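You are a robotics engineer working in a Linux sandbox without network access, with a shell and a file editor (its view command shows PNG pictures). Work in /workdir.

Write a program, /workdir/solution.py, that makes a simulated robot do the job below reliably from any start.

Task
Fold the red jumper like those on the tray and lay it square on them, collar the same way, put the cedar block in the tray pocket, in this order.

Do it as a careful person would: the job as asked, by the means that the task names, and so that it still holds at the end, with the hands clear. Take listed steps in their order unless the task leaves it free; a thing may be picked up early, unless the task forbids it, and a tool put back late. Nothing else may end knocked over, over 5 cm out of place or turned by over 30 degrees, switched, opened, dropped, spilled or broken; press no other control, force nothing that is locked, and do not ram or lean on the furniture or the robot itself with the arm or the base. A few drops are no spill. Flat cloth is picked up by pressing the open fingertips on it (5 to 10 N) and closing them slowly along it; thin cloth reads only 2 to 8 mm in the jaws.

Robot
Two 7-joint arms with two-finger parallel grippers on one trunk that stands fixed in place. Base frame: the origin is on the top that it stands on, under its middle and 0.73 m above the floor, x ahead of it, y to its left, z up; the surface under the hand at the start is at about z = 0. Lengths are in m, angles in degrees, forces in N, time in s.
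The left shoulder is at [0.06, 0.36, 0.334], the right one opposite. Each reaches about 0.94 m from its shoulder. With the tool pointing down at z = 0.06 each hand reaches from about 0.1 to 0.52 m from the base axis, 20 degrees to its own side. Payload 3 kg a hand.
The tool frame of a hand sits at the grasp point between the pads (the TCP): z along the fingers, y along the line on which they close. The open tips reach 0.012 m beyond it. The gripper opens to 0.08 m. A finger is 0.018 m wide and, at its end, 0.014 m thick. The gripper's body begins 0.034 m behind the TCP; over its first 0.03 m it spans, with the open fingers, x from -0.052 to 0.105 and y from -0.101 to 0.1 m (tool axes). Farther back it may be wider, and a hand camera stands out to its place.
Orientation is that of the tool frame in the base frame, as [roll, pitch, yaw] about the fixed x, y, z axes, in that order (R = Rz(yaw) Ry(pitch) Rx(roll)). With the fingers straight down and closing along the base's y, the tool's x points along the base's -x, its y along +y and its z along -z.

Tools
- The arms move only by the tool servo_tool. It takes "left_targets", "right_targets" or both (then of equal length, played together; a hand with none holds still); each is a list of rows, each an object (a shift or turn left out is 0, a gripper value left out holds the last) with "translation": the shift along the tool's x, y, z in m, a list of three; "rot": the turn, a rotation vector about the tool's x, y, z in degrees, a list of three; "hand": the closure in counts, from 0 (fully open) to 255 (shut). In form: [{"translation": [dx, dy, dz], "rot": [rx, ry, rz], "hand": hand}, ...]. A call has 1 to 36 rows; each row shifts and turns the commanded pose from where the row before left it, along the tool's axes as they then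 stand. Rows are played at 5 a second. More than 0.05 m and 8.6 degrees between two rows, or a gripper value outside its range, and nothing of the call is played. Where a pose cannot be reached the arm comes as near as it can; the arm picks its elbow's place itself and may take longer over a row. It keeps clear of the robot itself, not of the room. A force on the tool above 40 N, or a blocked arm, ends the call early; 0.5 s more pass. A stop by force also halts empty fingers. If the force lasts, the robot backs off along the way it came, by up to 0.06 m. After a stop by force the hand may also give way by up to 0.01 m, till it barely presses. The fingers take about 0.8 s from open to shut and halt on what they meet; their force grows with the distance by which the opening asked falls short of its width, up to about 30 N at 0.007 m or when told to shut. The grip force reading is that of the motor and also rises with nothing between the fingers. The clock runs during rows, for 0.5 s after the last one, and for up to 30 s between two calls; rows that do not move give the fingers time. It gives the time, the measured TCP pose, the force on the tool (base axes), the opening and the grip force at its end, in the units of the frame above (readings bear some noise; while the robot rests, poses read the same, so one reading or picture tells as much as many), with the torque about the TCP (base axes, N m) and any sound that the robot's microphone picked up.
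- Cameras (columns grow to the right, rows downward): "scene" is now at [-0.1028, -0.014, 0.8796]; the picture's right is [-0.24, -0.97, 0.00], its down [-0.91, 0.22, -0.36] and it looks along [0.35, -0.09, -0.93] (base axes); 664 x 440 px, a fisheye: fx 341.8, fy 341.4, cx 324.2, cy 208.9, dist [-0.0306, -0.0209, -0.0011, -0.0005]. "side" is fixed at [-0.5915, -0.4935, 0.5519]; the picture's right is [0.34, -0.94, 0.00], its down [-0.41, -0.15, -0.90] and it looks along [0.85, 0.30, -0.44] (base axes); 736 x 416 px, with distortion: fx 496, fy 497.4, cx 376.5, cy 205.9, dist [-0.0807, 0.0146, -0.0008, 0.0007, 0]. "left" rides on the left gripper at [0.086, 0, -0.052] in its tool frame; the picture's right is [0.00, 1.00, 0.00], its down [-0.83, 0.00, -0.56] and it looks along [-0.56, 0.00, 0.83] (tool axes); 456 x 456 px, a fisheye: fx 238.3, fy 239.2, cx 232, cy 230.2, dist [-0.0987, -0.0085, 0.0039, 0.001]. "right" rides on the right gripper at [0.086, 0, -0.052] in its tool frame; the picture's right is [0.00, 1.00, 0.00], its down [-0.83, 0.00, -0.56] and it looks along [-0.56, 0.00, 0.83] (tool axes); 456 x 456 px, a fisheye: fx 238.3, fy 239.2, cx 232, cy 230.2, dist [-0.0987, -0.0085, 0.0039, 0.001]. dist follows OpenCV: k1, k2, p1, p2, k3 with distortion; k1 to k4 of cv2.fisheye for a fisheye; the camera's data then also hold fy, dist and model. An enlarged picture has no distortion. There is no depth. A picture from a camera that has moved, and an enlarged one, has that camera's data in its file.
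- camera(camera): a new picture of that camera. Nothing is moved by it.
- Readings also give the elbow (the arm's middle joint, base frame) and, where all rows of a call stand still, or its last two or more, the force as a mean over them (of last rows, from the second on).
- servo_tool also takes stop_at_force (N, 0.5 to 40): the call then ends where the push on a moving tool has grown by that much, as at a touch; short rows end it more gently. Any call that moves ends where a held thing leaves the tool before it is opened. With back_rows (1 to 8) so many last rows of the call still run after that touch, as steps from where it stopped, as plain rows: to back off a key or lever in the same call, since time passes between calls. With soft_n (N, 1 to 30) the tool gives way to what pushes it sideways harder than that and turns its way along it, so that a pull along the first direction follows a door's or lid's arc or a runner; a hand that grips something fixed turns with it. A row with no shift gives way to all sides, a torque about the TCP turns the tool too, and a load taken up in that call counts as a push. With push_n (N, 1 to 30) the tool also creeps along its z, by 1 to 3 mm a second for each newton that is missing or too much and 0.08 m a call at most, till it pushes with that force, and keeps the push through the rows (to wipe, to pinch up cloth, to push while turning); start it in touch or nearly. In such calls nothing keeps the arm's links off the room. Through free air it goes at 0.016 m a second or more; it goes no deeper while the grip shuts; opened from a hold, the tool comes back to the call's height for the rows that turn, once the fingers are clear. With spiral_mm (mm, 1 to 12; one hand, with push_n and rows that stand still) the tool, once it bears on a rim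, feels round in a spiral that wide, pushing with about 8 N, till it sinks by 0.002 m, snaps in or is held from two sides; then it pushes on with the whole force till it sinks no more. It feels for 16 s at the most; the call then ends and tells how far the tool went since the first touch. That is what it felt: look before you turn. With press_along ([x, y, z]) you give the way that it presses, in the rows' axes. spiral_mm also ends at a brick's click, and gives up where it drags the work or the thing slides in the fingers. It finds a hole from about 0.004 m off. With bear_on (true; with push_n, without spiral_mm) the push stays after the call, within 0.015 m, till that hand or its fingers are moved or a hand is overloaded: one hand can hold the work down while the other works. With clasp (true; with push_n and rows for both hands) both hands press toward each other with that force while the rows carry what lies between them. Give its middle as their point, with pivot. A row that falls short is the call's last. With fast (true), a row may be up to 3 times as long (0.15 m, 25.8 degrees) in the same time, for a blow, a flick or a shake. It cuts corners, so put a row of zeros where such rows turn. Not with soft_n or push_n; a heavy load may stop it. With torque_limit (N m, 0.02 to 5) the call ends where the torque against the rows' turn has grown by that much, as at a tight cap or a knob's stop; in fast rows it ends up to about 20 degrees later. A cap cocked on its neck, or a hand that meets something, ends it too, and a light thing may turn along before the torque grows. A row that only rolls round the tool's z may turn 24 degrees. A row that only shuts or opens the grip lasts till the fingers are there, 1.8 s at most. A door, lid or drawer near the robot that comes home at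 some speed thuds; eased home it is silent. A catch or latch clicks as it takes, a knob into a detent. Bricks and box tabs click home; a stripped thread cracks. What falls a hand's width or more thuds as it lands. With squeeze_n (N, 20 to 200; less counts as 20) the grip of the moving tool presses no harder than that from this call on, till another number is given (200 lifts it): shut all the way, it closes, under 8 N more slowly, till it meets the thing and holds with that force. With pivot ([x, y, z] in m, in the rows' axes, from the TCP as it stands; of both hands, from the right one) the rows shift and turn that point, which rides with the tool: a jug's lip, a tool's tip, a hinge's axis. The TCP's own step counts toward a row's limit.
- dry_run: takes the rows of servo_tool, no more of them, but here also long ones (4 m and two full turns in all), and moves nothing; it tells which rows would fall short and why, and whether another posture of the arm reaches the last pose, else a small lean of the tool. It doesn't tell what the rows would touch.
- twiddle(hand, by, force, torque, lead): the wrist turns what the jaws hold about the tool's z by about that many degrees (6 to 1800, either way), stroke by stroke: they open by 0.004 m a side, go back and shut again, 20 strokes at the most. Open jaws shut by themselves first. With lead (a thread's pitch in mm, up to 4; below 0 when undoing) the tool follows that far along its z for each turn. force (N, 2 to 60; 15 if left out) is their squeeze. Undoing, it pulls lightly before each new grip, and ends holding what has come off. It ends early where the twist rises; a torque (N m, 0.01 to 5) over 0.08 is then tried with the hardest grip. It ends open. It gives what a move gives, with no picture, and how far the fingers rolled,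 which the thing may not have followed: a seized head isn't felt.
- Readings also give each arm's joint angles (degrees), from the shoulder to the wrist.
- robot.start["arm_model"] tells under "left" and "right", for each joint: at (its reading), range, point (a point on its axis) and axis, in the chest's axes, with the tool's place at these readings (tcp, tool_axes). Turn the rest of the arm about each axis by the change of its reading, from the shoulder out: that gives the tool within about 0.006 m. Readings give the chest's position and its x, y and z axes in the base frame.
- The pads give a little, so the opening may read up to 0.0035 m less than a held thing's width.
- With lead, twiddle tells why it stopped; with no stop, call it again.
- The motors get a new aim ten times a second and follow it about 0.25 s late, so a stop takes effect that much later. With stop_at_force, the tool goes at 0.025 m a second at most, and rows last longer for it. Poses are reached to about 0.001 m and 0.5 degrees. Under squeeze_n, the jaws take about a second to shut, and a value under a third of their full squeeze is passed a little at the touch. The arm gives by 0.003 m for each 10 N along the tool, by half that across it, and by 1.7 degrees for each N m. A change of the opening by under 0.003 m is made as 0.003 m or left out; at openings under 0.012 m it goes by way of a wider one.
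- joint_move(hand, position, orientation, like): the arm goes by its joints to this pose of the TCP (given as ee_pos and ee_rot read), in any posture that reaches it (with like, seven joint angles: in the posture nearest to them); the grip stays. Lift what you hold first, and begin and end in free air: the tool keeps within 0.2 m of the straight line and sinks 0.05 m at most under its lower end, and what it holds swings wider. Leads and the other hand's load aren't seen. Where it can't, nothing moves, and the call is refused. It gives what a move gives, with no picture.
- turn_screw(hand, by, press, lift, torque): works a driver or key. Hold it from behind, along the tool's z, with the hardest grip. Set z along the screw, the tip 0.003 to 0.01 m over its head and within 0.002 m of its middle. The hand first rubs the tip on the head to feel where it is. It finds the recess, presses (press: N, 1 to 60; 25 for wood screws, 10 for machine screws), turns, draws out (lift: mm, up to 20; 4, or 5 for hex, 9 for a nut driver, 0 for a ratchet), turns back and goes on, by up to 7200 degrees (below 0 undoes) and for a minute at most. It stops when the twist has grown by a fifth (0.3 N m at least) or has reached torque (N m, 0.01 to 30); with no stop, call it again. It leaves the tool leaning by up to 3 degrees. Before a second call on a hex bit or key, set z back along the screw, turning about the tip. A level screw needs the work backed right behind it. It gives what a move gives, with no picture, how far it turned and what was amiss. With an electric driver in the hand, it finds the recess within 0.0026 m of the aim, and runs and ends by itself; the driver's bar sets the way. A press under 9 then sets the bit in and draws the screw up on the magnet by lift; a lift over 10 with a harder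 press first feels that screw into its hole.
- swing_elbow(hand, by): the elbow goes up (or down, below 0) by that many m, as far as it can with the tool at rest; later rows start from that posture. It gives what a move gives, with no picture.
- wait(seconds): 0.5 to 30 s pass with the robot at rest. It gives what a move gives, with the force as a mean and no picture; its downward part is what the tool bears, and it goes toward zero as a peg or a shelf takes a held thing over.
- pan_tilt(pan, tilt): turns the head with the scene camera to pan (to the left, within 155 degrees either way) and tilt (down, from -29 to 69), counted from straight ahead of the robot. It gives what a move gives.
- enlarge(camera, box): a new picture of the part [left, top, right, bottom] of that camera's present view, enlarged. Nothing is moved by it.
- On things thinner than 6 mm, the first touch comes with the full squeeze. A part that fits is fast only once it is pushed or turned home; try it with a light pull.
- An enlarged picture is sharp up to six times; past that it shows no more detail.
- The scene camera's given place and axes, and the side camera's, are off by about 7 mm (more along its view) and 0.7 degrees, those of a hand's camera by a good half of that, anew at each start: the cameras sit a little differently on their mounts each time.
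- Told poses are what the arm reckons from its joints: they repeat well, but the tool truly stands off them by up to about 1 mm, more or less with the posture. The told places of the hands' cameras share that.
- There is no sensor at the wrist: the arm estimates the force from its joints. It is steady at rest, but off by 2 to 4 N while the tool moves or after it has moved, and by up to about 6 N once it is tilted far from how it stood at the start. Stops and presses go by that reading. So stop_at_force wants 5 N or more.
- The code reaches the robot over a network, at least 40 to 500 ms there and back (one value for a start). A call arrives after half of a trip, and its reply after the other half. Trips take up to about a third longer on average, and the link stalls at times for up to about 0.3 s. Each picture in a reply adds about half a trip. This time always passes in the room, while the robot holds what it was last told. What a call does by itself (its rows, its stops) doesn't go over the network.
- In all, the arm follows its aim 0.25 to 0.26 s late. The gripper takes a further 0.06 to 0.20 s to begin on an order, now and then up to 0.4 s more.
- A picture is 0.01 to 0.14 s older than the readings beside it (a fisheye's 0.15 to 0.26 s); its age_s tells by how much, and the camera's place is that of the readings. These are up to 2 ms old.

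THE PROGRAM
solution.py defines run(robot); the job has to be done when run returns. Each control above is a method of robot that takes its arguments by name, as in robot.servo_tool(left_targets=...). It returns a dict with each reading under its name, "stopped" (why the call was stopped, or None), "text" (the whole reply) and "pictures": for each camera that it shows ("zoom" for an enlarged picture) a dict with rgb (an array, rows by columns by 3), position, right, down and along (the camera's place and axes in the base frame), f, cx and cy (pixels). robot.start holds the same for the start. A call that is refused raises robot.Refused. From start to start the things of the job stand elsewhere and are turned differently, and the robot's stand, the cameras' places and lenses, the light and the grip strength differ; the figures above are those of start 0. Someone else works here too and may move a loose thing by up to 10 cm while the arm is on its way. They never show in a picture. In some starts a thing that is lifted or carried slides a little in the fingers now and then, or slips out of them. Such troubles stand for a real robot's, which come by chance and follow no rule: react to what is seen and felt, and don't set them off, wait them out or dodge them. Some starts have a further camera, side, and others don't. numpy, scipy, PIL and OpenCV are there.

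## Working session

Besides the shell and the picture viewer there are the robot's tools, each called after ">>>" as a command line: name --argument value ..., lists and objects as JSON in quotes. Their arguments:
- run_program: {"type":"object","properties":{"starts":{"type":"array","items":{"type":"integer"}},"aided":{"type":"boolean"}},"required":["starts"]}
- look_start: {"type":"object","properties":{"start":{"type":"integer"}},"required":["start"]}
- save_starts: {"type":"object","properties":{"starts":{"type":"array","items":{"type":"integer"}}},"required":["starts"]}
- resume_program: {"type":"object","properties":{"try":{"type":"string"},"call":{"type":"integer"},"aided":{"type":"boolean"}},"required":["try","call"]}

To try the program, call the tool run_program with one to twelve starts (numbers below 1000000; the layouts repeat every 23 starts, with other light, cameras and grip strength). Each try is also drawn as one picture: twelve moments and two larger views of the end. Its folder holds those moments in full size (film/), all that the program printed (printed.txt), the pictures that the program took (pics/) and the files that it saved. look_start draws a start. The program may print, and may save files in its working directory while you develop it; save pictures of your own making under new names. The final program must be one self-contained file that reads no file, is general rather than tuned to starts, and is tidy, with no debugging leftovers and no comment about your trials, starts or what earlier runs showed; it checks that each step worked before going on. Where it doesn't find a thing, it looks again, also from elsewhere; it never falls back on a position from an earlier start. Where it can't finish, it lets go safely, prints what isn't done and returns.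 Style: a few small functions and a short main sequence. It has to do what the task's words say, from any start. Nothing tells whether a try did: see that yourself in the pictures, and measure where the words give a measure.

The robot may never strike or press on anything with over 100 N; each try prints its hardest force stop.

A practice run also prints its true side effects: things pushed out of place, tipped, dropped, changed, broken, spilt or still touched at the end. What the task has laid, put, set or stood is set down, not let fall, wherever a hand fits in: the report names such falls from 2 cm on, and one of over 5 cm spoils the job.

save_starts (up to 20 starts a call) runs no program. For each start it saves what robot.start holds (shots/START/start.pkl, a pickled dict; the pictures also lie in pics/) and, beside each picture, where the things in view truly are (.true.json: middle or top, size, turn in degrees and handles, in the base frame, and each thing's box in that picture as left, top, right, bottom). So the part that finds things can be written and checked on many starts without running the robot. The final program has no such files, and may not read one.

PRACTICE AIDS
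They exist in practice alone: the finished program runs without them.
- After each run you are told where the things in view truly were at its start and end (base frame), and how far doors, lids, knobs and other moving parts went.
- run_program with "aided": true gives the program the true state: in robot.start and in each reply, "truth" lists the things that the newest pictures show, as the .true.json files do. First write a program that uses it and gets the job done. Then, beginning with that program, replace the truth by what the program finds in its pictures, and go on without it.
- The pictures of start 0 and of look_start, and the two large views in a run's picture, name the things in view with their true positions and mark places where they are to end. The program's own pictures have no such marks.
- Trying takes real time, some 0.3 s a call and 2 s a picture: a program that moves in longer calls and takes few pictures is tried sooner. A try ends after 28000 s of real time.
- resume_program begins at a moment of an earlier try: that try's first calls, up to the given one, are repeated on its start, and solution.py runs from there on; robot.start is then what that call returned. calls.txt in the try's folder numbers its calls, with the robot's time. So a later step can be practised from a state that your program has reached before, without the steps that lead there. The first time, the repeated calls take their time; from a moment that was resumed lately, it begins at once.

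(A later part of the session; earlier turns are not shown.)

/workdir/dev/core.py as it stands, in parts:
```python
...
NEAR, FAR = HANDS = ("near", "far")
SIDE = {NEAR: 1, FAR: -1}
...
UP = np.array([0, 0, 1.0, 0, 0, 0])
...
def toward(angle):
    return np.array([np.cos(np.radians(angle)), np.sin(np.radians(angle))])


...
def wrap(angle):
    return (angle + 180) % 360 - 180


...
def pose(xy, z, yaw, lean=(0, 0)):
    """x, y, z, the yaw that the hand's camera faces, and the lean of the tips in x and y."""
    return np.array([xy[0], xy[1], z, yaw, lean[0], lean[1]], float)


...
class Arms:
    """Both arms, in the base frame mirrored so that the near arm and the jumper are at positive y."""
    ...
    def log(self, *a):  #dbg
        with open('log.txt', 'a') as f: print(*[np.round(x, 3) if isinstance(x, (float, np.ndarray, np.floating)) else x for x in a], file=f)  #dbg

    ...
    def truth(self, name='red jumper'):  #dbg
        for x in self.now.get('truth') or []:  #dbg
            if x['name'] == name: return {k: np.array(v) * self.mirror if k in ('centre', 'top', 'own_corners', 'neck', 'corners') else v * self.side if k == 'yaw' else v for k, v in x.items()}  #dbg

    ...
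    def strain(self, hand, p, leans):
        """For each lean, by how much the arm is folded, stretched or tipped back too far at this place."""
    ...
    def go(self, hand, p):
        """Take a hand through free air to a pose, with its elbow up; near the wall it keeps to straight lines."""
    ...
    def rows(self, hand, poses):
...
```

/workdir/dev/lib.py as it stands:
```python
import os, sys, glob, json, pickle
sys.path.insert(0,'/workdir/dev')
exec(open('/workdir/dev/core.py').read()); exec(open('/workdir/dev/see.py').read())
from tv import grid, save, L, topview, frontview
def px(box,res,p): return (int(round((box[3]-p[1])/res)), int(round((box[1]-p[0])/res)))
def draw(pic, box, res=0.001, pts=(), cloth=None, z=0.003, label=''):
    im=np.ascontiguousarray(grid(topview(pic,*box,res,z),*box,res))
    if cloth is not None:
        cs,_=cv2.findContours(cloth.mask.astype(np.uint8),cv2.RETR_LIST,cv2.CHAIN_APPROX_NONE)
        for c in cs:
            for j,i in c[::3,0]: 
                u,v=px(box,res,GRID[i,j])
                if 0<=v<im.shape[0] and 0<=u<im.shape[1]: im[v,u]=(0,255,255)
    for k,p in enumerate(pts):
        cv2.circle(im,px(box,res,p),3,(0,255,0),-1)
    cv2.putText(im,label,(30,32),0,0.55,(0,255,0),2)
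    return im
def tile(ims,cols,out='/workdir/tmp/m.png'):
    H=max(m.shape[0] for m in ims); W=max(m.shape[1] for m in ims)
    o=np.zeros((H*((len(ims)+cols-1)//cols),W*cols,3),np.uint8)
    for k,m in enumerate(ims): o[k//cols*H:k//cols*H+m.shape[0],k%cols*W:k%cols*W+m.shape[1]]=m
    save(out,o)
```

```bash
cd /workdir && cat > dev/e12.py <<'EOF'


def run(robot):
    start = int(os.getcwd().split('start')[-1].split('_')[0])
    b = Arms(robot, 1 if start % 23 in (2, 3, 6, 8, 12, 15, 17, 19) else -1)
    t = b.truth('cedar block'); xy = t['centre'][:2]
    b.log('block', xy, t['yaw'])
    for h in HANDS:
        o = NEAR if h == FAR else FAR
        b.go(o, pose((0.42, 0.5 * SIDE[o]), 0.3, 0))
        b.go(h, pose((0.25, 0.1), 0.25, -45 * SIDE[h]))
        for k in range(4):
            yaw = wrap(t['yaw'] + 90 * k)
            out = []
            for lean in (-50, -35, -20, 0, 15):
                p = pose(xy, 0.02, yaw, lean * toward(yaw))
                r = b.robot.dry_run(**{b.name[h] + '_targets': b.rows(h, [p + 0.12 * UP, p])})
                b.log(h, 'across' if k % 2 == 0 else 'ends', round(yaw), lean, str(b.strain(h, p, p[None, 4:]).round(3)), r['text'][:330].replace('\n', ' '))
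        if start == 0: b.log({k: v for k, v in r.items()})
EOF
cat dev/core.py dev/see.py dev/e12.py > solution.py
```

```text
(no output)
```

>>> run_program --starts '[0,13,21]' --aided true

```text
start 0: the program crashed; ended at 2 s after 1 calls; force stops 1, the hardest at 40 N; side effects: none; picture: runs/021_start0/film.png
truly, at the start (base frame, m): red jumper middle [0.144, -0.689, 0.023], its own corners (two of the hem, then the upper outer ends) [[0.121, -0.622, 0.003], [0.22, -0.787, 0.003], [0.138, -0.76, 0.035], [0.118, -0.665, 0.001]], the middle of its top edge [0.207, -0.698, 0.004], 19% lying open; cedar block middle [0.006, -0.122, 0.011], turned 39.0 degrees; tray pocket top [0.372, -0.019, 0.006], turned -111.0 degrees; knitwear tray middle [0.259, 0.025, 0.015], turned -111.0 degrees
truly, at the end (base frame, m): red jumper middle [0.144, -0.689, 0.023], its own corners (two of the hem, then the upper outer ends) [[0.121, -0.622, 0.003], [0.22, -0.787, 0.003], [0.138, -0.76, 0.035], [0.118, -0.665, 0.001]], the middle of its top edge [0.207, -0.698, 0.004], 19% lying open; cedar block middle [0.006, -0.122, 0.011], turned 39.0 degrees; tray pocket top [0.372, -0.019, 0.006], turned -111.0 degrees
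Traceback (most recent call last):
  File "solution.py", line 333, in run
    b.go(o, pose((0.42, 0.5 * SIDE[o]), 0.3, 0))
    ~~~~^^^^^^^^^^^^^^^^^^^^^^^^^^^^^^^^^^^^^^^^
  File "solution.py", line 203, in go
    self.check(reply, [hand])
    ~~~~~~~~~~^^^^^^^^^^^^^^^
  File "solution.py", line 213, in check
    raise Trouble(reply["stopped"] or "a hand fell short")
<run_path>.Trouble: stopped (left hand): the force on the tool passed its limit at 40 N (the readings are from after the stop); the commanded pose is now the measured one

start 13: the program ran to its end; ended at 22 s after 44 calls; force stops 0; side effects: none; picture: runs/021_start13/film.png
truly, at the start (base frame, m): red jumper middle [0.056, -0.617, 0.023], its own corners (two of the hem, then the upper outer ends) [[0.022, -0.556, 0.003], [0.148, -0.701, 0.003], [0.062, -0.689, 0.035], [0.026, -0.599, 0.001]], the middle of its top edge [0.119, -0.615, 0.004], 19% lying open; cedar block middle [0.006, -0.107, 0.011], turned -84.0 degrees; tray pocket top [0.384, -0.019, 0.006], turned -83.0 degrees; knitwear tray middle [0.263, -0.033, 0.015], turned -83.0 degrees; folded grey jumper middle [0.206, -0.046, 0.044], turned -82.0 degrees; folded cream jumper middle [0.209, -0.03, 0.019], turned -84.0 degrees
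truly, at the end (base frame, m): red jumper middle [0.056, -0.617, 0.023], its own corners (two of the hem, then the upper outer ends) [[0.022, -0.556, 0.003], [0.148, -0.701, 0.003], [0.062, -0.689, 0.035], [0.026, -0.599, 0.001]], the middle of its top edge [0.119, -0.615, 0.004], 19% lying open; cedar block middle [0.006, -0.107, 0.011], turned -84.0 degrees; tray pocket top [0.384, -0.019, 0.006], turned -83.0 degrees; folded grey jumper middle [0.206, -0.046, 0.044], turned -82.0 degrees; folded cream jumper middle [0.209, -0.03, 0.019], turned -84.0 degrees; knitwear tray middle [0.263, -0.033, 0.015], turned -83.0 degrees

start 21: the program crashed; ended at 2 s after 1 calls; force stops 1, the hardest at 40 N; side effects: none; picture: runs/021_start21/film.png
truly, at the start (base frame, m): red jumper middle [0.085, -0.594, 0.023], its own corners (two of the hem, then the upper outer ends) [[0.048, -0.535, 0.003], [0.183, -0.672, 0.003], [0.096, -0.665, 0.035], [0.055, -0.577, 0.001]], the middle of its top edge [0.149, -0.589, 0.004], 19% lying open; cedar block middle [-0.004, -0.186, 0.011], turned -44.0 degrees; tray pocket top [0.377, 0.033, 0.006], turned -77.0 degrees; knitwear tray middle [0.259, 0.005, 0.015], turned -77.0 degrees
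truly, at the end (base frame, m): red jumper middle [0.085, -0.594, 0.023], its own corners (two of the hem, then the upper outer ends) [[0.048, -0.535, 0.003], [0.183, -0.672, 0.003], [0.096, -0.665, 0.035], [0.055, -0.577, 0.001]], the middle of its top edge [0.149, -0.589, 0.004], 19% lying open; cedar block middle [-0.004, -0.186, 0.011], turned -44.0 degrees; tray pocket top [0.377, 0.033, 0.006], turned -77.0 degrees
Traceback (most recent call last):
  File "solution.py", line 333, in run
    b.go(o, pose((0.42, 0.5 * SIDE[o]), 0.3, 0))
    ~~~~^^^^^^^^^^^^^^^^^^^^^^^^^^^^^^^^^^^^^^^^
  File "solution.py", line 203, in go
    self.check(reply, [hand])
    ~~~~~~~~~~^^^^^^^^^^^^^^^
  File "solution.py", line 213, in check
    raise Trouble(reply["stopped"] or "a hand fell short")
<run_path>.Trouble: stopped (left hand): the force on the tool passed its limit at 40 N (the readings are from after the stop); the commanded pose is now the measured one
```

```bash
cd /workdir && grep -v "^\[\|^    " runs/021_start13/log.txt | cut -c1-330; python - <<'EOF'
import pickle
for k in range(23):
    s=pickle.load(open(f'/workdir/shots/{k}/start.pkl','rb')); print(k,[round(v,2) for v in s['left_ee_pos']],[round(v,2) for v in s['right_ee_pos']],s['head pan, tilt'],end=' | ')
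EOF
```

```text
block [0.006 0.107] 84.0
near across 84 -50 [0.] right hand would fall short: row 1, 2 (row 1: joint 2, 4 at its end (1 is at the shoulder); short by 0.15 m and 75.0 degrees; no clear posture reaches the last pose from here; it does with the tool turned by [-20.0, -16.0, -16.0] degrees about the base axes)
near across 84 -35 [0.044] right hand would fall short: row 1, 2 (row 1: joint 2, 4 at its end (1 is at the shoulder); short by 0.144 m and 71.0 degrees; no clear posture reaches the last pose from here; it does with the tool turned by [-1.0, 12.0, 9.0] degrees about the base axes)
near across 84 -20 [0.067] right hand would fall short: row 1, 2 (row 1: joint 2, 4 at its end (1 is at the shoulder); short by 0.132 m and 64.0 degrees; another posture of the arm reaches the last pose)
near across 84 0 [0.049] right hand would fall short: row 1, 2 (row 1: the arm would meet the robot's body; short by 0.045 m and 21.0 degrees; no clear posture reaches the last pose from here; it does with the tool turned by [15.0, 2.0, 0.0] degrees about the base axes)
near across 84 15 [0.005] right hand would fall short: row 1, 2 (row 1: the arm would meet the robot's body; short by 0.068 m and 32.0 degrees; no clear posture reaches the last pose from here; it does with the tool turned by [30.0, 3.0, 0.0] degrees about the base axes)
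near ends 174 -50 [0.] right hand would fall short: row 1, 2 (row 1: the arm would meet the robot's body; short by 0.116 m and 62.0 degrees; no clear posture reaches the last pose from here; it does with the tool turned by [19.0, 2.0, 23.0] degrees about the base axes)
near ends 174 -35 [0.] right hand would fall short: row 1, 2 (row 1: the arm would meet the robot's body; short by 0.047 m and 25.0 degrees; no clear posture reaches the last pose from here; it does with the tool turned by [25.0, 3.0, 17.0] degrees about the base axes)
near ends 174 -20 [0.025] right hand would fall short: row 1, 2 (row 1: the arm would meet the robot's body; short by 0.027 m and 14.0 degrees; no clear posture reaches the last pose from here)
near ends 174 0 [0.049] right hand would fall short: row 1, 2 (row 1: the arm would meet the robot's body; short by 0.015 m and 8.0 degrees; no clear posture reaches the last pose from here)
near ends 174 15 [0.041] right hand would fall short: row 1, 2 (row 1: the arm would meet the robot's body; short by 0.005 m and 2.0 degrees; no clear posture reaches the last pose from here)
near across -96 -50 [0.] right hand would fall short: row 1, 2 (row 1: the arm would meet the robot's body; short by 0.067 m and 16.0 degrees; no clear posture reaches the last pose from here)
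near across -96 -35 [0.] right hand would fall short: row 1, 2 (row 1: the arm would meet the robot's body; short by 0.021 m and 5.0 degrees; no clear posture reaches the last pose from here; it does with the tool turned by [30.0, 3.0, 0.0] degrees about the base axes)
near across -96 -20 [0.] right hand would fall short: row 2 (row 2: the arm would meet the robot's body; short by 0.119 m and 0.0 degrees; no clear posture reaches the last pose from here; it does with the tool turned by [9.0, 11.0, -4.0] degrees about the base axes)
near across -96 0 [0.049] every row is in reach
near across -96 15 [0.068] right hand would fall short: row 1, 2 (row 1: joint 2, 4 at its end (1 is at the shoulder); short by 0.138 m and 28.0 degrees; another posture of the arm reaches the last pose)
near ends -6 -50 [0.] right hand would fall short: row 2 (row 2: the arm would meet the robot's body; short by 0.06 m and 0.0 degrees; no clear posture reaches the last pose from here)
near ends -6 -35 [0.004] right hand would fall short: row 2 (row 2: the arm would meet the robot's body; short by 0.086 m and 0.0 degrees; no clear posture reaches the last pose from here)
near ends -6 -20 [0.034] right hand would fall short: row 1, 2 (row 1: the arm would meet the robot's body; short by 0.004 m and 1.0 degrees; no clear posture reaches the last pose from here)
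near ends -6 0 [0.049] right hand would fall short: row 1, 2 (row 1: the arm would meet the robot's body; short by 0.025 m and 4.0 degrees; no clear posture reaches the last pose from here)
near ends -6 15 [0.034] right hand would fall short: row 1, 2 (row 1: joint 2, 4 at its end (1 is at the shoulder); short by 0.101 m and 16.0 degrees; no clear posture reaches the last pose from here)
far across 84 -50 [0.] left hand would fall short: row 1, 2 (row 1: the arm would meet the other arm; short by 0.132 m and 31.0 degrees; no clear posture reaches the last pose from here; it does with the tool turned by [-10.0, -8.0, -8.0] degrees about the base axes)
far across 84 -35 [0.] left hand would fall short: row 1, 2 (row 1: the arm would meet the other arm; short by 0.1 m and 20.0 degrees; another posture of the arm reaches the last pose)
far across 84 -20 [0.] every row is in reach
far across 84 0 [0.] left hand would fall short: row 1, 2 (row 1: the arm would meet the robot's body; short by 0.078 m and 12.0 degrees; no clear posture reaches the last pose from here; it does with the tool turned by [19.0, 23.0, 0.0] degrees about the base axes)
far across 84 15 [0.] left hand would fall short: row 1, 2 (row 1: the arm would meet the robot's body; short by 0.089 m and 14.0 degrees; no clear posture reaches the last pose from here)
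far ends 174 -50 [0.] left hand would fall short: row 1, 2 (row 1: the arm would meet the robot's body; short by 0.106 m and 53.0 degrees; no clear posture reaches the last pose from here; it does with the tool turned by [19.0, 2.0, 23.0] degrees about the base axes)
far ends 174 -35 [0.] left hand would fall short: row 1, 2 (row 1: the arm would meet the robot's body; short by 0.1 m and 49.0 degrees; no clear posture reaches the last pose from here; it does with the tool turned by [24.0, 3.0, 17.0] degrees about the base axes)
far ends 174 -20 [0.] left hand would fall short: row 1, 2 (row 1: the arm would meet the robot's body; short by 0.088 m and 43.0 degrees; no clear posture reaches the last pose from here)
far ends 174 0 [0.] left hand would fall short: row 1, 2 (row 1: the arm would meet the robot's body; short by 0.077 m and 37.0 degrees; no clear posture reaches the last pose from here; it does with the tool turned by [30.0, 3.0, 0.0] degrees about the base axes)
far ends 174 15 [0.] left hand would fall short: row 1, 2 (row 1: the arm would meet the robot's body; short by 0.056 m and 27.0 degrees; no clear posture reaches the last pose from here)
far across -96 -50 [0.] left hand would fall short: row 1, 2 (row 1: the arm would meet the robot's body; short by 0.067 m and 36.0 degrees; no clear posture reaches the last pose from here)
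far across -96 -35 [0.] left hand would fall short: row 1, 2 (row 1: the arm would meet the robot's body; short by 0.075 m and 41.0 degrees; no clear posture reaches the last pose from here; it does with the tool turned by [30.0, 3.0, 0.0] degrees about the base axes)
far across -96 -20 [0.] left hand would fall short: row 1, 2 (row 1: the arm would meet the robot's body; short by 0.103 m and 55.0 degrees; no clear posture reaches the last pose from here; it does with the tool turned by [10.0, 11.0, -4.0] degrees about the base axes)
far across -96 0 [0.] left hand would fall short: row 1, 2 (row 1: the arm would meet the robot's body; short by 0.1 m and 53.0 degrees; no clear posture reaches the last pose from here; it does with the tool turned by [-12.0, 9.0, 0.0] degrees about the base axes)
far across -96 15 [0.] left hand would fall short: row 1, 2 (row 1: the arm would meet the robot's body; short by 0.103 m and 55.0 degrees; another posture of the arm reaches the last pose)
far ends -6 -50 [0.] left hand would fall short: row 2 (row 2: the arm would meet the robot's body; short by 0.059 m and 0.0 degrees; no clear posture reaches the last pose from here)
far ends -6 -35 [0.] left hand would fall short: row 2 (row 2: the arm would meet the robot's body; short by 0.085 m and 0.0 degrees; no clear posture reaches the last pose from here)
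far ends -6 -20 [0.] left hand would fall short: row 1, 2 (row 1: the arm would meet the robot's body; short by 0.014 m and 3.0 degrees; no clear posture reaches the last pose from here)
far ends -6 0 [0.] left hand would fall short: row 1, 2 (row 1: the arm would meet the robot's body; short by 0.043 m and 8.0 degrees; no clear posture reaches the last pose from here)
far ends -6 15 [0.] left hand would fall short: row 1, 2 (row 1: the arm would meet the robot's body; short by 0.11 m and 22.0 degrees; no clear posture reaches the last pose from here)
0 [0.55, -0.11, 0.31] [0.38, -0.55, 0.27] [-13.7, 68.8] | 1 [0.56, -0.06, 0.34] [0.44, -0.52, 0.29] [-26.1, 68.8] | 2 [0.47, 0.51, 0.36] [0.55, 0.1, 0.34] [17.7, 54.6] | 3 [0.35, 0.51, 0.32] [0.54, 0.04, 0.3] [17.8, 62.5] | 4 [0.56, -0.06, 0.34] [0.39, -0.55, 0.29] [-27.0, 56.8] | 5 [0.48, -0.03, 0.31] [0.45, -0.53, 0.36] [-33.0, 46.5] | 6 [0.45, 0.5, 0.34] [0.52, 0.05, 0.26] [23.7, 68.8] | 7 [0.58, -0.07, 0.28] [0.41, -0.46, 0.34] [-48.4, 65.4] | 8 [0.43, 0.54, 0.3] [0.61, 0.03, 0.26] [48.5, 68.8] | 9 [0.48, -0.03, 0.29] [0.45, -0.5, 0.31] [-37.0, 51.1] | 10 [0.55, -0.07, 0.33] [0.44, -0.48, 0.33] [-7.2, 68.8] | 11 [0.56, -0.06, 0.35] [0.4, -0.43, 0.26] [-44.9, 68.8] | 12 [0.46, 0.48, 0.33] [0.56, 0.04, 0.27] [28.3, 68.8] | 13 [0.53, -0.09, 0.27] [0.4, -0.45, 0.29] [-57.1, 68.8] | 14 [0.55, -0.1, 0.36] [0.39, -0.53, 0.29] [-23.8, 68.8] | 15 [0.41, 0.46, 0.36] [0.53, 0.02, 0.35] [33.8, 62.7] | 16 [0.56, -0.03, 0.36] [0.32, -0.46, 0.35] [-55.7, 68.8] | 17 [0.4, 0.52, 0.33] [0.48, 0.03, 0.35] [47.9, 68.8] | 18 [0.58, -0.11, 0.32] [0.42, -0.46, 0.36] [-22.8, 65.6] | 19 [0.34, 0.4, 0.3] [0.53, 0.09, 0.32] [35.0, 68.8] | 20 [0.55, -0.1, 0.29] [0.38, -0.53, 0.27] [-43.0, 68.8] | 21 [0.55, -0.1, 0.32] [0.36, -0.48, 0.28] [-26.5, 55.4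] | 22 [0.53, -0.0, 0.31] [0.37, -0.46, 0.33] [-38.6, 68.8] | 
```

```bash
cd /workdir && for s in 33 50 26 35 8 61; do echo "== $s"; awk '/^survey/{n++} n==1' runs/020_start$s/log.txt | grep -E "^    (near|far)" | sed -n '5,12p' | cut -c1-105; done; python dev/raw.py 020 open 500 3 33,50,8
```

```text
== 33
    far [0.278 0.15  0.02 ] [91. -0. 12.] F [-2.1, -0.2, -0.5] w 0.0353 q [74, 34, -3, 128, 41, 9, -60] e
    near [0.271 0.358 0.018] [-64. -16.  31.] F [-1.5, 1.5, 7.5] w 0.0353 q [34, 14, -20, 168, -45, 31, -
    far [0.278 0.151 0.016] [91. -0. 12.] F [-3.3, 1.1, 7.3] w 0.0353 q [74, 35, -3, 127, 41, 9, -60] elb
    near [0.271 0.358 0.018] [-64. -16.  31.] F [-2.0, 1.5, 8.1] w 0.0034 q [34, 14, -20, 167, -45, 31, -
    far [0.278 0.152 0.016] [91. -0. 12.] F [-1.6, -0.7, 6.2] w 0.0036 q [74, 35, -3, 127, 41, 9, -59] el
    near [0.497 0.364 0.143] [-64.   0. -10.] F [-1.6, -0.3, -0.1] w 0.0017 q [26, 2, -28, 149, 22, 31, -
    far [0.502 0.155 0.141] [91. -0. 10.] F [-1.6, -0.7, -0.5] w 0.0036 q [63, 34, -16, 103, 25, 39, -60]
    near [0.335 0.36  0.026] [-64. -12. -10.] F [-1.0, 0.9, 0.6] w 0.0017 q [27, 13, -21, 164, 47, 21, -1
== 50
    far [0.352 0.152 0.019] [92. -1. 12.] F [0.4, 0.6, -1.1] w 0.0356 q [66, 37, -3, 121, 35, 14, -62] el
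    near [0.342 0.36  0.017] [-88.  -1.  25.] F [-1.2, 1.4, 4.4] w 0.0348 q [47, 19, -41, 163, -64, 13, -
    far [0.352 0.153 0.016] [92. -1. 12.] F [-0.1, 1.0, 8.0] w 0.0356 q [66, 38, -3, 121, 35, 13, -62] el
    near [0.342 0.36  0.017] [-88.  -1.  25.] F [-1.0, -0.4, 6.3] w 0.0036 q [47, 19, -41, 163, -64, 14, 
    far [0.352 0.154 0.016] [92. -1. 12.] F [0.3, 1.7, 7.7] w 0.0032 q [66, 38, -3, 120, 35, 14, -62] elb
    near [0.576 0.37  0.143] [-88.  43. -20.] F [-2.3, 2.6, -1.5] w 0.0032 q [28, 12, -29, 140, 125, 28, 
    far [0.583 0.161 0.142] [92. 42. -0.] F [0.7, 0.0, 0.1] w 0.003 q [91, 54, -49, 102, 4, 14, -31] elb 
    near [0.412 0.363 0.027] [-88.   0. -10.] F [-0.9, 1.7, -1.3] w 0.0032 q [29, 18, -21, 155, 70, 17, -
== 26
    near [0.459 0.346 0.014] [-91.   0.   0.] F [-1.1, -0.2, 4.9] w 0.0357 q [6, 22, -2, 153, 7, 6, -94] 
    far [0.456 0.14  0.016] [89.  0. 12.] F [-0.4, -0.6, 6.0] w 0.0354 q [57, 42, -4, 110, 30, 20, -63] e
    near [0.459 0.347 0.014] [-91.   0.   0.] F [-0.7, 0.4, 5.1] w 0.0027 q [5, 22, -2, 153, 7, 5, -94] e
    far [0.457 0.14  0.016] [89.  0. 12.] F [0.5, 0.8, 7.2] w 0.0034 q [57, 42, -5, 110, 30, 20, -63] elb
    near [0.23  0.349 0.143] [-91. -38. -30.] F [1.2, -1.2, -0.8] w 0.0014 q [-12, -13, -3, 169, 18, 71, 
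    far [0.226 0.14  0.142] [ 89. -37. -10.] F [-1.1, -2.1, -1.0] w 0.0034 q [64, 27, -2, 111, 29, 73, -4
    near [0.392 0.347 0.026] [-91.  -0. -10.] F [-1.5, 1.2, 1.2] w 0.0014 q [-9, 16, 16, 160, 54, 7, -138
    far [0.39  0.138 0.026] [89.  0. 10.] F [0.3, -1.6, 1.4] w 0.0034 q [66, 37, -7, 119, 31, 18, -58] el
== 35
    near [0.459 0.348 0.015] [-90.   0.   0.] F [-0.5, -0.9, 3.4] w 0.035 q [6, 22, -2, 153, 8, 6, -94] e
    far [0.459 0.142 0.016] [90.  0. 12.] F [-2.8, -0.4, 6.3] w 0.0351 q [56, 43, -4, 109, 30, 21, -64] e
    near [0.465 0.349 0.016] [-90.   0.   0.] F [14.3, -1.9, 4.4] w 0.0034 q [4, 22, -1, 152, 8, 4, -95] 
    far [0.459 0.144 0.016] [90.  0. 12.] F [-1.2, -1.5, 7.8] w 0.0034 q [56, 43, -4, 109, 30, 21, -64] e
    near [0.246 0.348 0.146] [-90. -38. -12.] F [0.9, -1.4, 0.6] w 0.0031 q [-11, -15, 8, 167, 11, 68, -1
    far [0.25  0.142 0.142] [ 90. -38.   7.] F [0.0, 0.7, 2.7] w 0.0032 q [61, 22, -1, 120, 43, 61, -59] 
    near [0.412 0.349 0.026] [-90.   0. -10.] F [0.4, -0.8, 0.8] w 0.0029 q [-8, 17, 14, 158, 50, 8, -134
    far [0.412 0.141 0.026] [90.  0. 10.] F [-1.5, 0.1, 1.4] w 0.0031 q [64, 39, -8, 116, 31, 20, -60] el
== 8
    near [0.408 0.348 0.014] [-91.   0.   0.] F [-1.6, -1.2, 7.3] w 0.0352 q [3, 19, 0, 161, 3, 0, -92] e
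    far [0.403 0.142 0.016] [89.  0. 12.] F [1.1, -2.6, 8.0] w 0.0352 q [62, 39, -4, 117, 34, 16, -62] el
    near [0.408 0.349 0.015] [-91.   0.   0.] F [-1.0, -0.3, 5.7] w 0.0038 q [2, 19, 0, 162, 3, -1, -92] 
    far [0.403 0.142 0.016] [89.  0. 12.] F [0.6, -0.6, 7.8] w 0.0035 q [62, 39, -5, 117, 34, 16, -62] el
    near [0.191 0.354 0.143] [-91. -45. -35.] F [0.7, -1.3, 0.5] w 0.0035 q [-18, -10, -1, 169, 16, 77, -
    far [0.187 0.145 0.142] [ 89. -45. -15.] F [2.8, -2.0, 0.3] w 0.0029 q [64, 30, 1, 108, 32, 81, -41] 
    near [0.354 0.349 0.026] [-91.  -5. -15.] F [-0.6, -0.3, 1.3] w 0.0035 q [-12, 13, 17, 163, 55, 14, -
    far [0.349 0.142 0.027] [89. -5.  5.] F [0.4, -1.2, 0.9] w 0.0029 q [68, 36, -8, 119, 27, 26, -51] el
== 61
    near [0.459 0.353 0.016] [-92.   0.   0.] F [-0.3, 0.5, 6.9] w 0.0355 q [0, 22, 1, 153, 0, 6, -91] el
    far [0.454 0.146 0.017] [88.  0. 12.] F [-1.6, -2.6, 6.7] w 0.035 q [58, 43, -6, 109, 31, 21, -62] el
    near [0.459 0.353 0.016] [-92.   0.   0.] F [0.3, 2.4, 6.1] w 0.004 q [0, 22, 1, 153, 0, 5, -91] elb 
    far [0.453 0.147 0.017] [88.  0. 12.] F [-1.6, -1.8, 6.9] w 0.0042 q [58, 43, -5, 109, 31, 21, -62] e
    near [0.274 0.357 0.142] [-92. -30. -15.] F [0.3, -0.3, 0.2] w 0.0037 q [-20, -16, 14, 167, 16, 62, -
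    far [0.268 0.15  0.142] [ 88. -30.   5.] F [-1.1, 0.8, 3.1] w 0.0039 q [66, 22, -5, 118, 37, 57, -53]
    near [0.438 0.354 0.026] [-92.  -0. -10.] F [-0.7, 0.5, 1.8] w 0.0037 q [-14, 19, 16, 155, 35, 9, -12
    far [0.432 0.146 0.027] [88.  0. 10.] F [-0.1, -1.9, 1.8] w 0.0039 q [64, 40, -9, 112, 30, 22, -59] e
3
```

View /workdir/tmp/m.png

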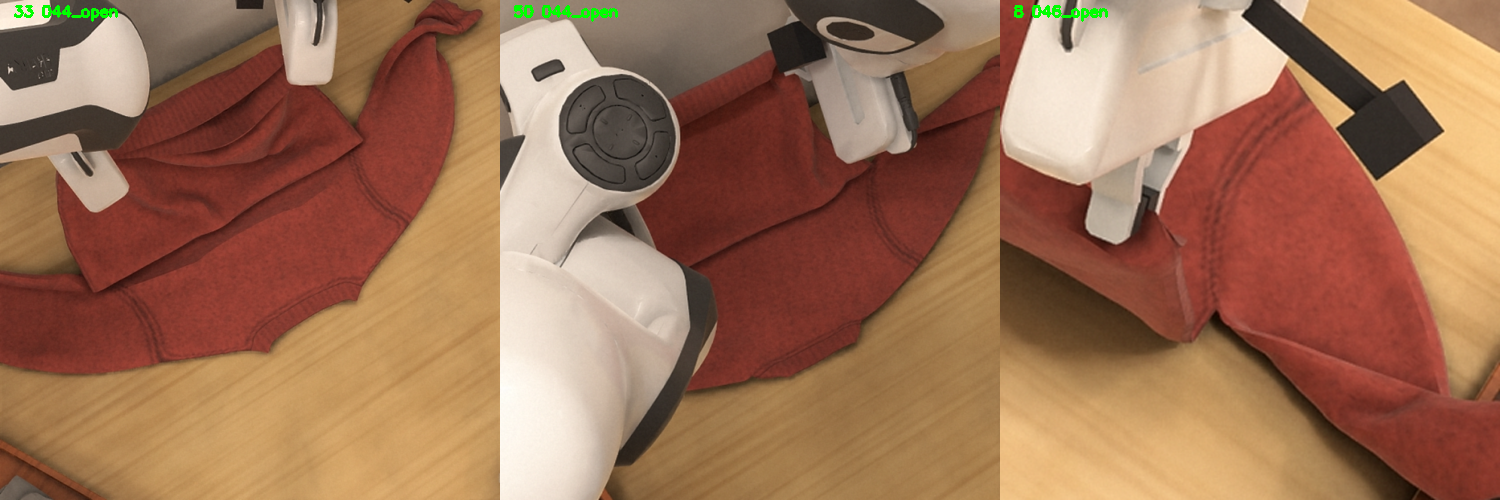

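```bash
cd /workdir; ls; ls dev; cat dev/core.py
```

```text
dev
pics
runs
shots
solution.py
start0
tmp
base.py
chk.sh
core.py
core_old.py
core_v2.py
core_v3.py
core_v4.py
core_v5.py
e1.py
e10.py
e11.py
e12.py
e2.py
e3.py
e4.py
e5.py
e6.py
e7.py
e8.py
e9.py
k1.py
kin.py
lib.py
mont.py
ov.py
raw.py
see.py
see_v2.py
t_col.py
t_hang.py
tv.py
import time, pickle, os  #dbg
import numpy as np
np.set_printoptions(suppress=True)  #dbg
import cv2
from scipy import ndimage
from scipy.spatial.transform import Rotation as Rot

NEAR, FAR = HANDS = ("near", "far")
SIDE = {NEAR: 1, FAR: -1}
DOWN = np.diag([-1.0, 1.0, -1.0])
UP = np.array([0, 0, 1.0, 0, 0, 0])
CAMERA_AT = np.array([0.086, 0.0, -0.052])
WRIST_BACK, WRIST_ASIDE = 0.207, 0.088
UPPER_ARM, FOREARM = 0.3266, 0.3928
FOLDED, STRETCHED, ELBOW_BACK = 0.25, 0.69, 1.88
PALM = np.array([[x, y, -0.034] for x in (-0.035, 0.035) for y in (-0.105, 0.105)] + [[-0.06, 0, -0.034], [0.115, 0, -0.05]])


class Trouble(Exception):
    """A step didn't come out as it should."""


def unit(v):
    return np.asarray(v, float) / (np.linalg.norm(v, axis=-1, keepdims=True) + 1e-12)


def heading(v):
    return np.degrees(np.arctan2(v[1], v[0]))


def toward(angle):
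    return np.array([np.cos(np.radians(angle)), np.sin(np.radians(angle))])


def across(v):
    return np.array([-v[1], v[0]])


def wrap(angle):
    return (angle + 180) % 360 - 180


def counts(width):
    return int(round(255 * (1 - width / 0.08)))


def pose(xy, z, yaw, lean=(0, 0)):
    """x, y, z, the yaw that the hand's camera faces, and the lean of the tips in x and y."""
    return np.array([xy[0], xy[1], z, yaw, lean[0], lean[1]], float)


def rotation(p):
    lean = Rot.from_rotvec([p[5], -p[4], 0], degrees=True)
    return (lean * Rot.from_euler("z", p[3], degrees=True)).as_matrix() @ DOWN


def view(xy, height, yaw, lean=20):
    """The pose that puts a hand's camera over this place, with the fingers out of its way."""
    p = pose(xy, height, yaw, -lean * toward(yaw))
    p[:3] -= rotation(p) @ CAMERA_AT
    return p


def project(pic, points):
    p = np.asarray(points, float) - pic["position"]
    x, y, z = p @ pic["right"], p @ pic["down"], p @ pic["along"]
    r = np.hypot(x, y) + 1e-12
    angle = np.arctan2(r, z)
    if pic.get("model") == "fisheye":
        spread = angle * np.polyval(np.r_[pic["dist"][3::-1], 1], angle ** 2)
    else:
        spread = np.tan(np.minimum(angle, 1.3))
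    spread = np.where(angle < 1.3, spread, 100) / r
    return np.stack([pic["cx"] + pic["f"] * x * spread, pic["cy"] + pic.get("fy", pic["f"]) * y * spread], -1)


class Arms:
    """Both arms, in the base frame mirrored so that the near arm and the jumper are at positive y."""

    def __init__(self, robot, side):
        self.robot, self.now, self.side, self.wall = robot, robot.start, side, np.inf
        self.n = 0  #dbg
        self.mirror = np.array([1.0, side, 1.0])
        self.name = dict(zip(HANDS[::side], ("left", "right")))
        feet = {h: robot.start["arm_model"][self.name[h]]["point"][0] for h in HANDS}
        self.shoulder = {h: (np.array([*feet[h][:2], 0]) + robot.start["chest position"]) * self.mirror for h in HANDS}
        self.aim = {h: pose((0, 0), 0, 0) for h in HANDS}
        self.aim = {h: self.measured(h) for h in HANDS}

    def call(self, name, **arguments):
        t = time.time()  #dbg
        self.n += 1  #dbg
        try:
            reply = getattr(self.robot, name)(**arguments)
        except self.robot.Refused as refusal:
            self.log(f"[{self.n}] {name} REFUSED {refusal}")  #dbg
            raise Trouble(str(refusal))
        if "left_ee_pos" in reply:
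            self.now = reply
        extra = [l for l in reply['text'].split('\n') if l.split(':')[0] not in self.robot.start and not any(k in l for k in ('joints allow', 'mean force', 'so far', 'stopped in'))] if name not in ('camera', 'enlarge') else ''  #dbg
        if name not in ('camera', 'enlarge'): self.log(f"[{self.n}] {name} real {time.time()-t:.0f} sim {reply.get('time')} {str(reply.get('stopped') or '')[:110]} {str(extra or '')[:220]}")  #dbg
        return reply

    def log(self, *a):  #dbg
        with open('log.txt', 'a') as f: print(*[np.round(x, 3) if isinstance(x, (float, np.ndarray, np.floating)) else x for x in a], file=f)  #dbg

    def show(self, h):  #dbg
        r, n = self.now, self.name[h]  #dbg
        self.log('   ', h, self.at(h), self.aim[h][3:].round(), 'F', r[n+'_force'], 'w', str(r[n+'_gripper_width']), 'q', np.round(r[n+'_joint angles']).astype(int).tolist(), 'elb', np.round(self.mirror * r[n+'_elbow'], 2), 'ELBOWBACK' * (r[n+'_elbow'][0] < -0.07))  #dbg

    def truth(self, name='red jumper'):  #dbg
        for x in self.now.get('truth') or []:  #dbg
            if x['name'] == name: return {k: np.array(v) * self.mirror if k in ('centre', 'top', 'own_corners', 'neck', 'corners') else v * self.side if k == 'yaw' else v for k, v in x.items()}  #dbg

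    def tr(self):  #dbg
        t = self.truth()  #dbg
        if t: self.log('    T', *[np.round(t[k], 3).tolist() for k in ('own_corners', 'neck', 'lies_open', 'top_z')])  #dbg

    def snap(self, camera, tag=None, box=None):
        camera = self.name.get(camera, camera)
        if box is None:
            pic = self.call("camera", camera=camera)["pictures"][camera]
        else:
            pic = self.call("enlarge", camera=camera, box=[int(v) for v in box])["pictures"]["zoom"]
        pic = {**pic, **{k: np.array(pic[k]) * self.mirror for k in ("position", "right", "down", "along")}}
        pic['truth'] = self.truth()  #dbg
        pickle.dump(pic, open(f'{self.n:03d}_{tag}.pkl', 'wb'))  #dbg
        return pic

    def at(self, hand):
        return self.mirror * self.now[self.name[hand] + "_ee_pos"]

    def mirrored(self, axes):
        return axes * np.outer(self.mirror, self.mirror)

    def axes(self, hand):
        return self.mirrored(Rot.from_euler("xyz", self.now[self.name[hand] + "_ee_rot"], degrees=True).as_matrix())

    def width(self, hand):
        return self.now[self.name[hand] + "_gripper_width"]

    def measured(self, hand):
        axes = self.axes(hand)
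        lean = np.degrees(np.arccos(np.clip(-axes[2, 2], -1, 1))) * unit(axes[:2, 2])
        upright = rotation(pose((0, 0), 0, 0, lean)).T @ axes
        yaw = self.aim[hand][3] + wrap(-heading(upright[:, 0]) - self.aim[hand][3])
        return pose(self.at(hand), self.at(hand)[2], yaw, lean)

    def outward(self, hand, xy):
        return unit(np.asarray(xy)[:2] - self.shoulder[hand][:2])

    def yaw_for(self, hand, xy, yaw, liked):
        """That yaw or its opposite: the one nearer to the liked one that the wrist can take at that place."""
        middle = heading(self.outward(hand, xy)) - 45 * SIDE[hand]
        middle = np.clip(liked, middle - 65, middle + 65)
        return middle + (yaw - middle + 90) % 180 - 90

    def strain(self, hand, p, leans):
        """For each lean, by how much the arm is folded, stretched or tipped back too far at this place."""
        size = np.radians(np.linalg.norm(leans, axis=1, keepdims=True))
        tips = np.hstack([np.sin(size) * unit(leans), -np.cos(size)])
        back = np.r_[-self.outward(hand, p), 0]
        wrist = p[:3] - WRIST_BACK * tips + WRIST_ASIDE * unit(back - (tips @ back)[:, None] * tips)
        span = np.linalg.norm(wrist - self.shoulder[hand], axis=1)
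        rise = np.arcsin((wrist[:, 2] - self.shoulder[hand][2]) / span)
        rise += np.arccos(np.clip((UPPER_ARM ** 2 + span ** 2 - FOREARM ** 2) / (2 * UPPER_ARM * span), -1, 1))
        ahead = Rot.from_rotvec(leans @ [[0, 1, 0], [-1, 0, 0]], degrees=True).apply([1, 0, 0])
        front = p[0] + (ahead @ rotation(pose(p, 0, p[3])) @ PALM.T).max(1)
        return np.max([FOLDED - span, span - STRETCHED, 0.2 * (rise - ELBOW_BACK), front - self.wall, 0 * span], axis=0)

    def eased(self, hand, p, way=None, limits=(-60, 65)):
        """The pose, leant along way just enough to be in easy reach."""
        more = np.arange(*limits, 0.5)
        leans = p[4:] + more[:, None] * (self.outward(hand, p) if way is None else way)
        return np.r_[p[:4], leans[np.argmin(np.abs(more) + 1e4 * self.strain(hand, p, leans))]]

    def stance(self, hand, xy, z, yaw):
        """A pose with level fingertips and a yaw as near to this one as the arm's reach allows."""
        for turn in sorted(range(-100, 101, 5), key=abs):
            p = self.eased(hand, pose(xy, z, yaw + turn), toward(yaw + turn), (-35, 15))
            wrist = SIDE[hand] * (p[3] - heading(self.outward(hand, xy)))
            if -200 < wrist < 110 and self.strain(hand, p, p[None, 4:])[0] < 0.002:
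                return p
        raise Trouble(f"the {self.name[hand]} hand can't reach {np.round(xy * self.mirror[:2], 2)}")

    def go(self, hand, p):
        """Take a hand through free air to a pose, with its elbow up; near the wall it keeps to straight lines."""
        def inboard(q):
            return self.eased(hand, pose((self.wall - 0.2, q[1]), max(q[2], 0.2), q[3])) if q[0] > self.wall - 0.17 else q
        if self.aim[hand][0] > self.wall - 0.17:
            self.move({hand: [inboard(self.aim[hand])]})
        via = self.eased(hand, inboard(p))
        swing = heading(self.outward(hand, via))
        reach = np.linalg.norm(via[:2] - self.shoulder[hand][:2])
        like = [-SIDE[hand] * swing, 90 * (reach - 0.2 - via[2]), 0, 120, 0, 55, SIDE[hand] * (via[3] - swing)]
        try:
            reply = self.call("joint_move", hand=self.name[hand], position=(via[:3] * self.mirror).tolist(), like=[float(v) for v in like],
                              orientation=Rot.from_matrix(self.mirrored(rotation(via))).as_euler("xyz", degrees=True).tolist())
        except Trouble:
            return self.move({hand: [p]})
        self.aim[hand] = via
        self.show(hand)  #dbg
        self.check(reply, [hand])
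        if p[0] > via[0]:
            self.move({hand: [p]})

    def check(self, reply, hands):
        short = max(np.linalg.norm(self.at(h) - self.aim[h][:3]) for h in hands)
        if reply["stopped"] or short > 0.01:
            self.aim.update({h: self.measured(h) for h in hands})
            self.log('SHORT', short)  #dbg
            if short > 0.025:
                raise Trouble(reply["stopped"] or "a hand fell short")

    def path(self, ways, speed):
        """Way points of each hand, turned into poses a fifth of a second apart."""
        start, steps = {h: self.measured(h) for h in ways}, {h: [] for h in ways}
        for ends in zip(*[zip([start[h]] + w[:-1], w) for h, w in ways.items()]):
            legs = np.array([[self.eased(h, p) for p in np.linspace(a, b, 25)] for h, (a, b) in zip(ways, ends)])
            legs[:, 0] = [([start[h]] + steps[h])[-1] for h in ways]
            gaps = np.diff(legs, axis=1)
            cost = np.maximum(np.linalg.norm(gaps[..., :3], axis=2) * 5 / speed, np.linalg.norm(gaps[..., 3:], axis=2) / 7.5)
            clock = np.r_[0, np.cumsum(cost.max(0) + 1e-6)]
            ticks = np.linspace(0, clock[-1], int(np.ceil(clock[-1])) + 1)[1:]
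            for h, leg in zip(ways, legs):
                steps[h] += list(np.array([np.interp(ticks, clock, c) for c in leg.T]).T)
        return {h: [*s[:-1], 0.4 * ([start[h]] + s)[-2] + 0.6 * s[-1], s[-1]] for h, s in steps.items()}

    def rows(self, hand, poses):
        here, axes, rows = self.at(hand), self.axes(hand), []
        for p in poses:
            then = rotation(p)
            rows.append({"translation": (axes.T @ (p[:3] - here) * self.mirror).tolist(),
                         "rot": Rot.from_matrix(self.mirrored(axes.T @ then)).as_rotvec(degrees=True).tolist()})
            here, axes = p[:3], then
        return rows

    def play(self, rows, **options):
        for first in range(0, max(map(len, rows.values())), 36):
            reply = self.call("servo_tool", **{self.name[h] + "_targets": r[first:first + 36] for h, r in rows.items()}, **options)
            if reply["stopped"]:
                break
        for h in rows: self.show(h)  #dbg
        return reply

    def move(self, ways, speed=0.23, opening=None, rest=0):
        """Take the hands through their way points together."""
        steps = self.path(ways, speed)
        rows = {h: self.rows(h, s + s[-1:] * rest) for h, s in steps.items()}
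        for h in ways:
            self.aim[h] = steps[h][-1]
            if opening is not None:
                rows[h][0]["hand"] = counts(opening)
        self.check(self.play(rows), ways)

    def fingers(self, hands, widths, **options):
        return self.play({h: [{"hand": counts(w)} for w in widths] for h in hands}, **options)
```

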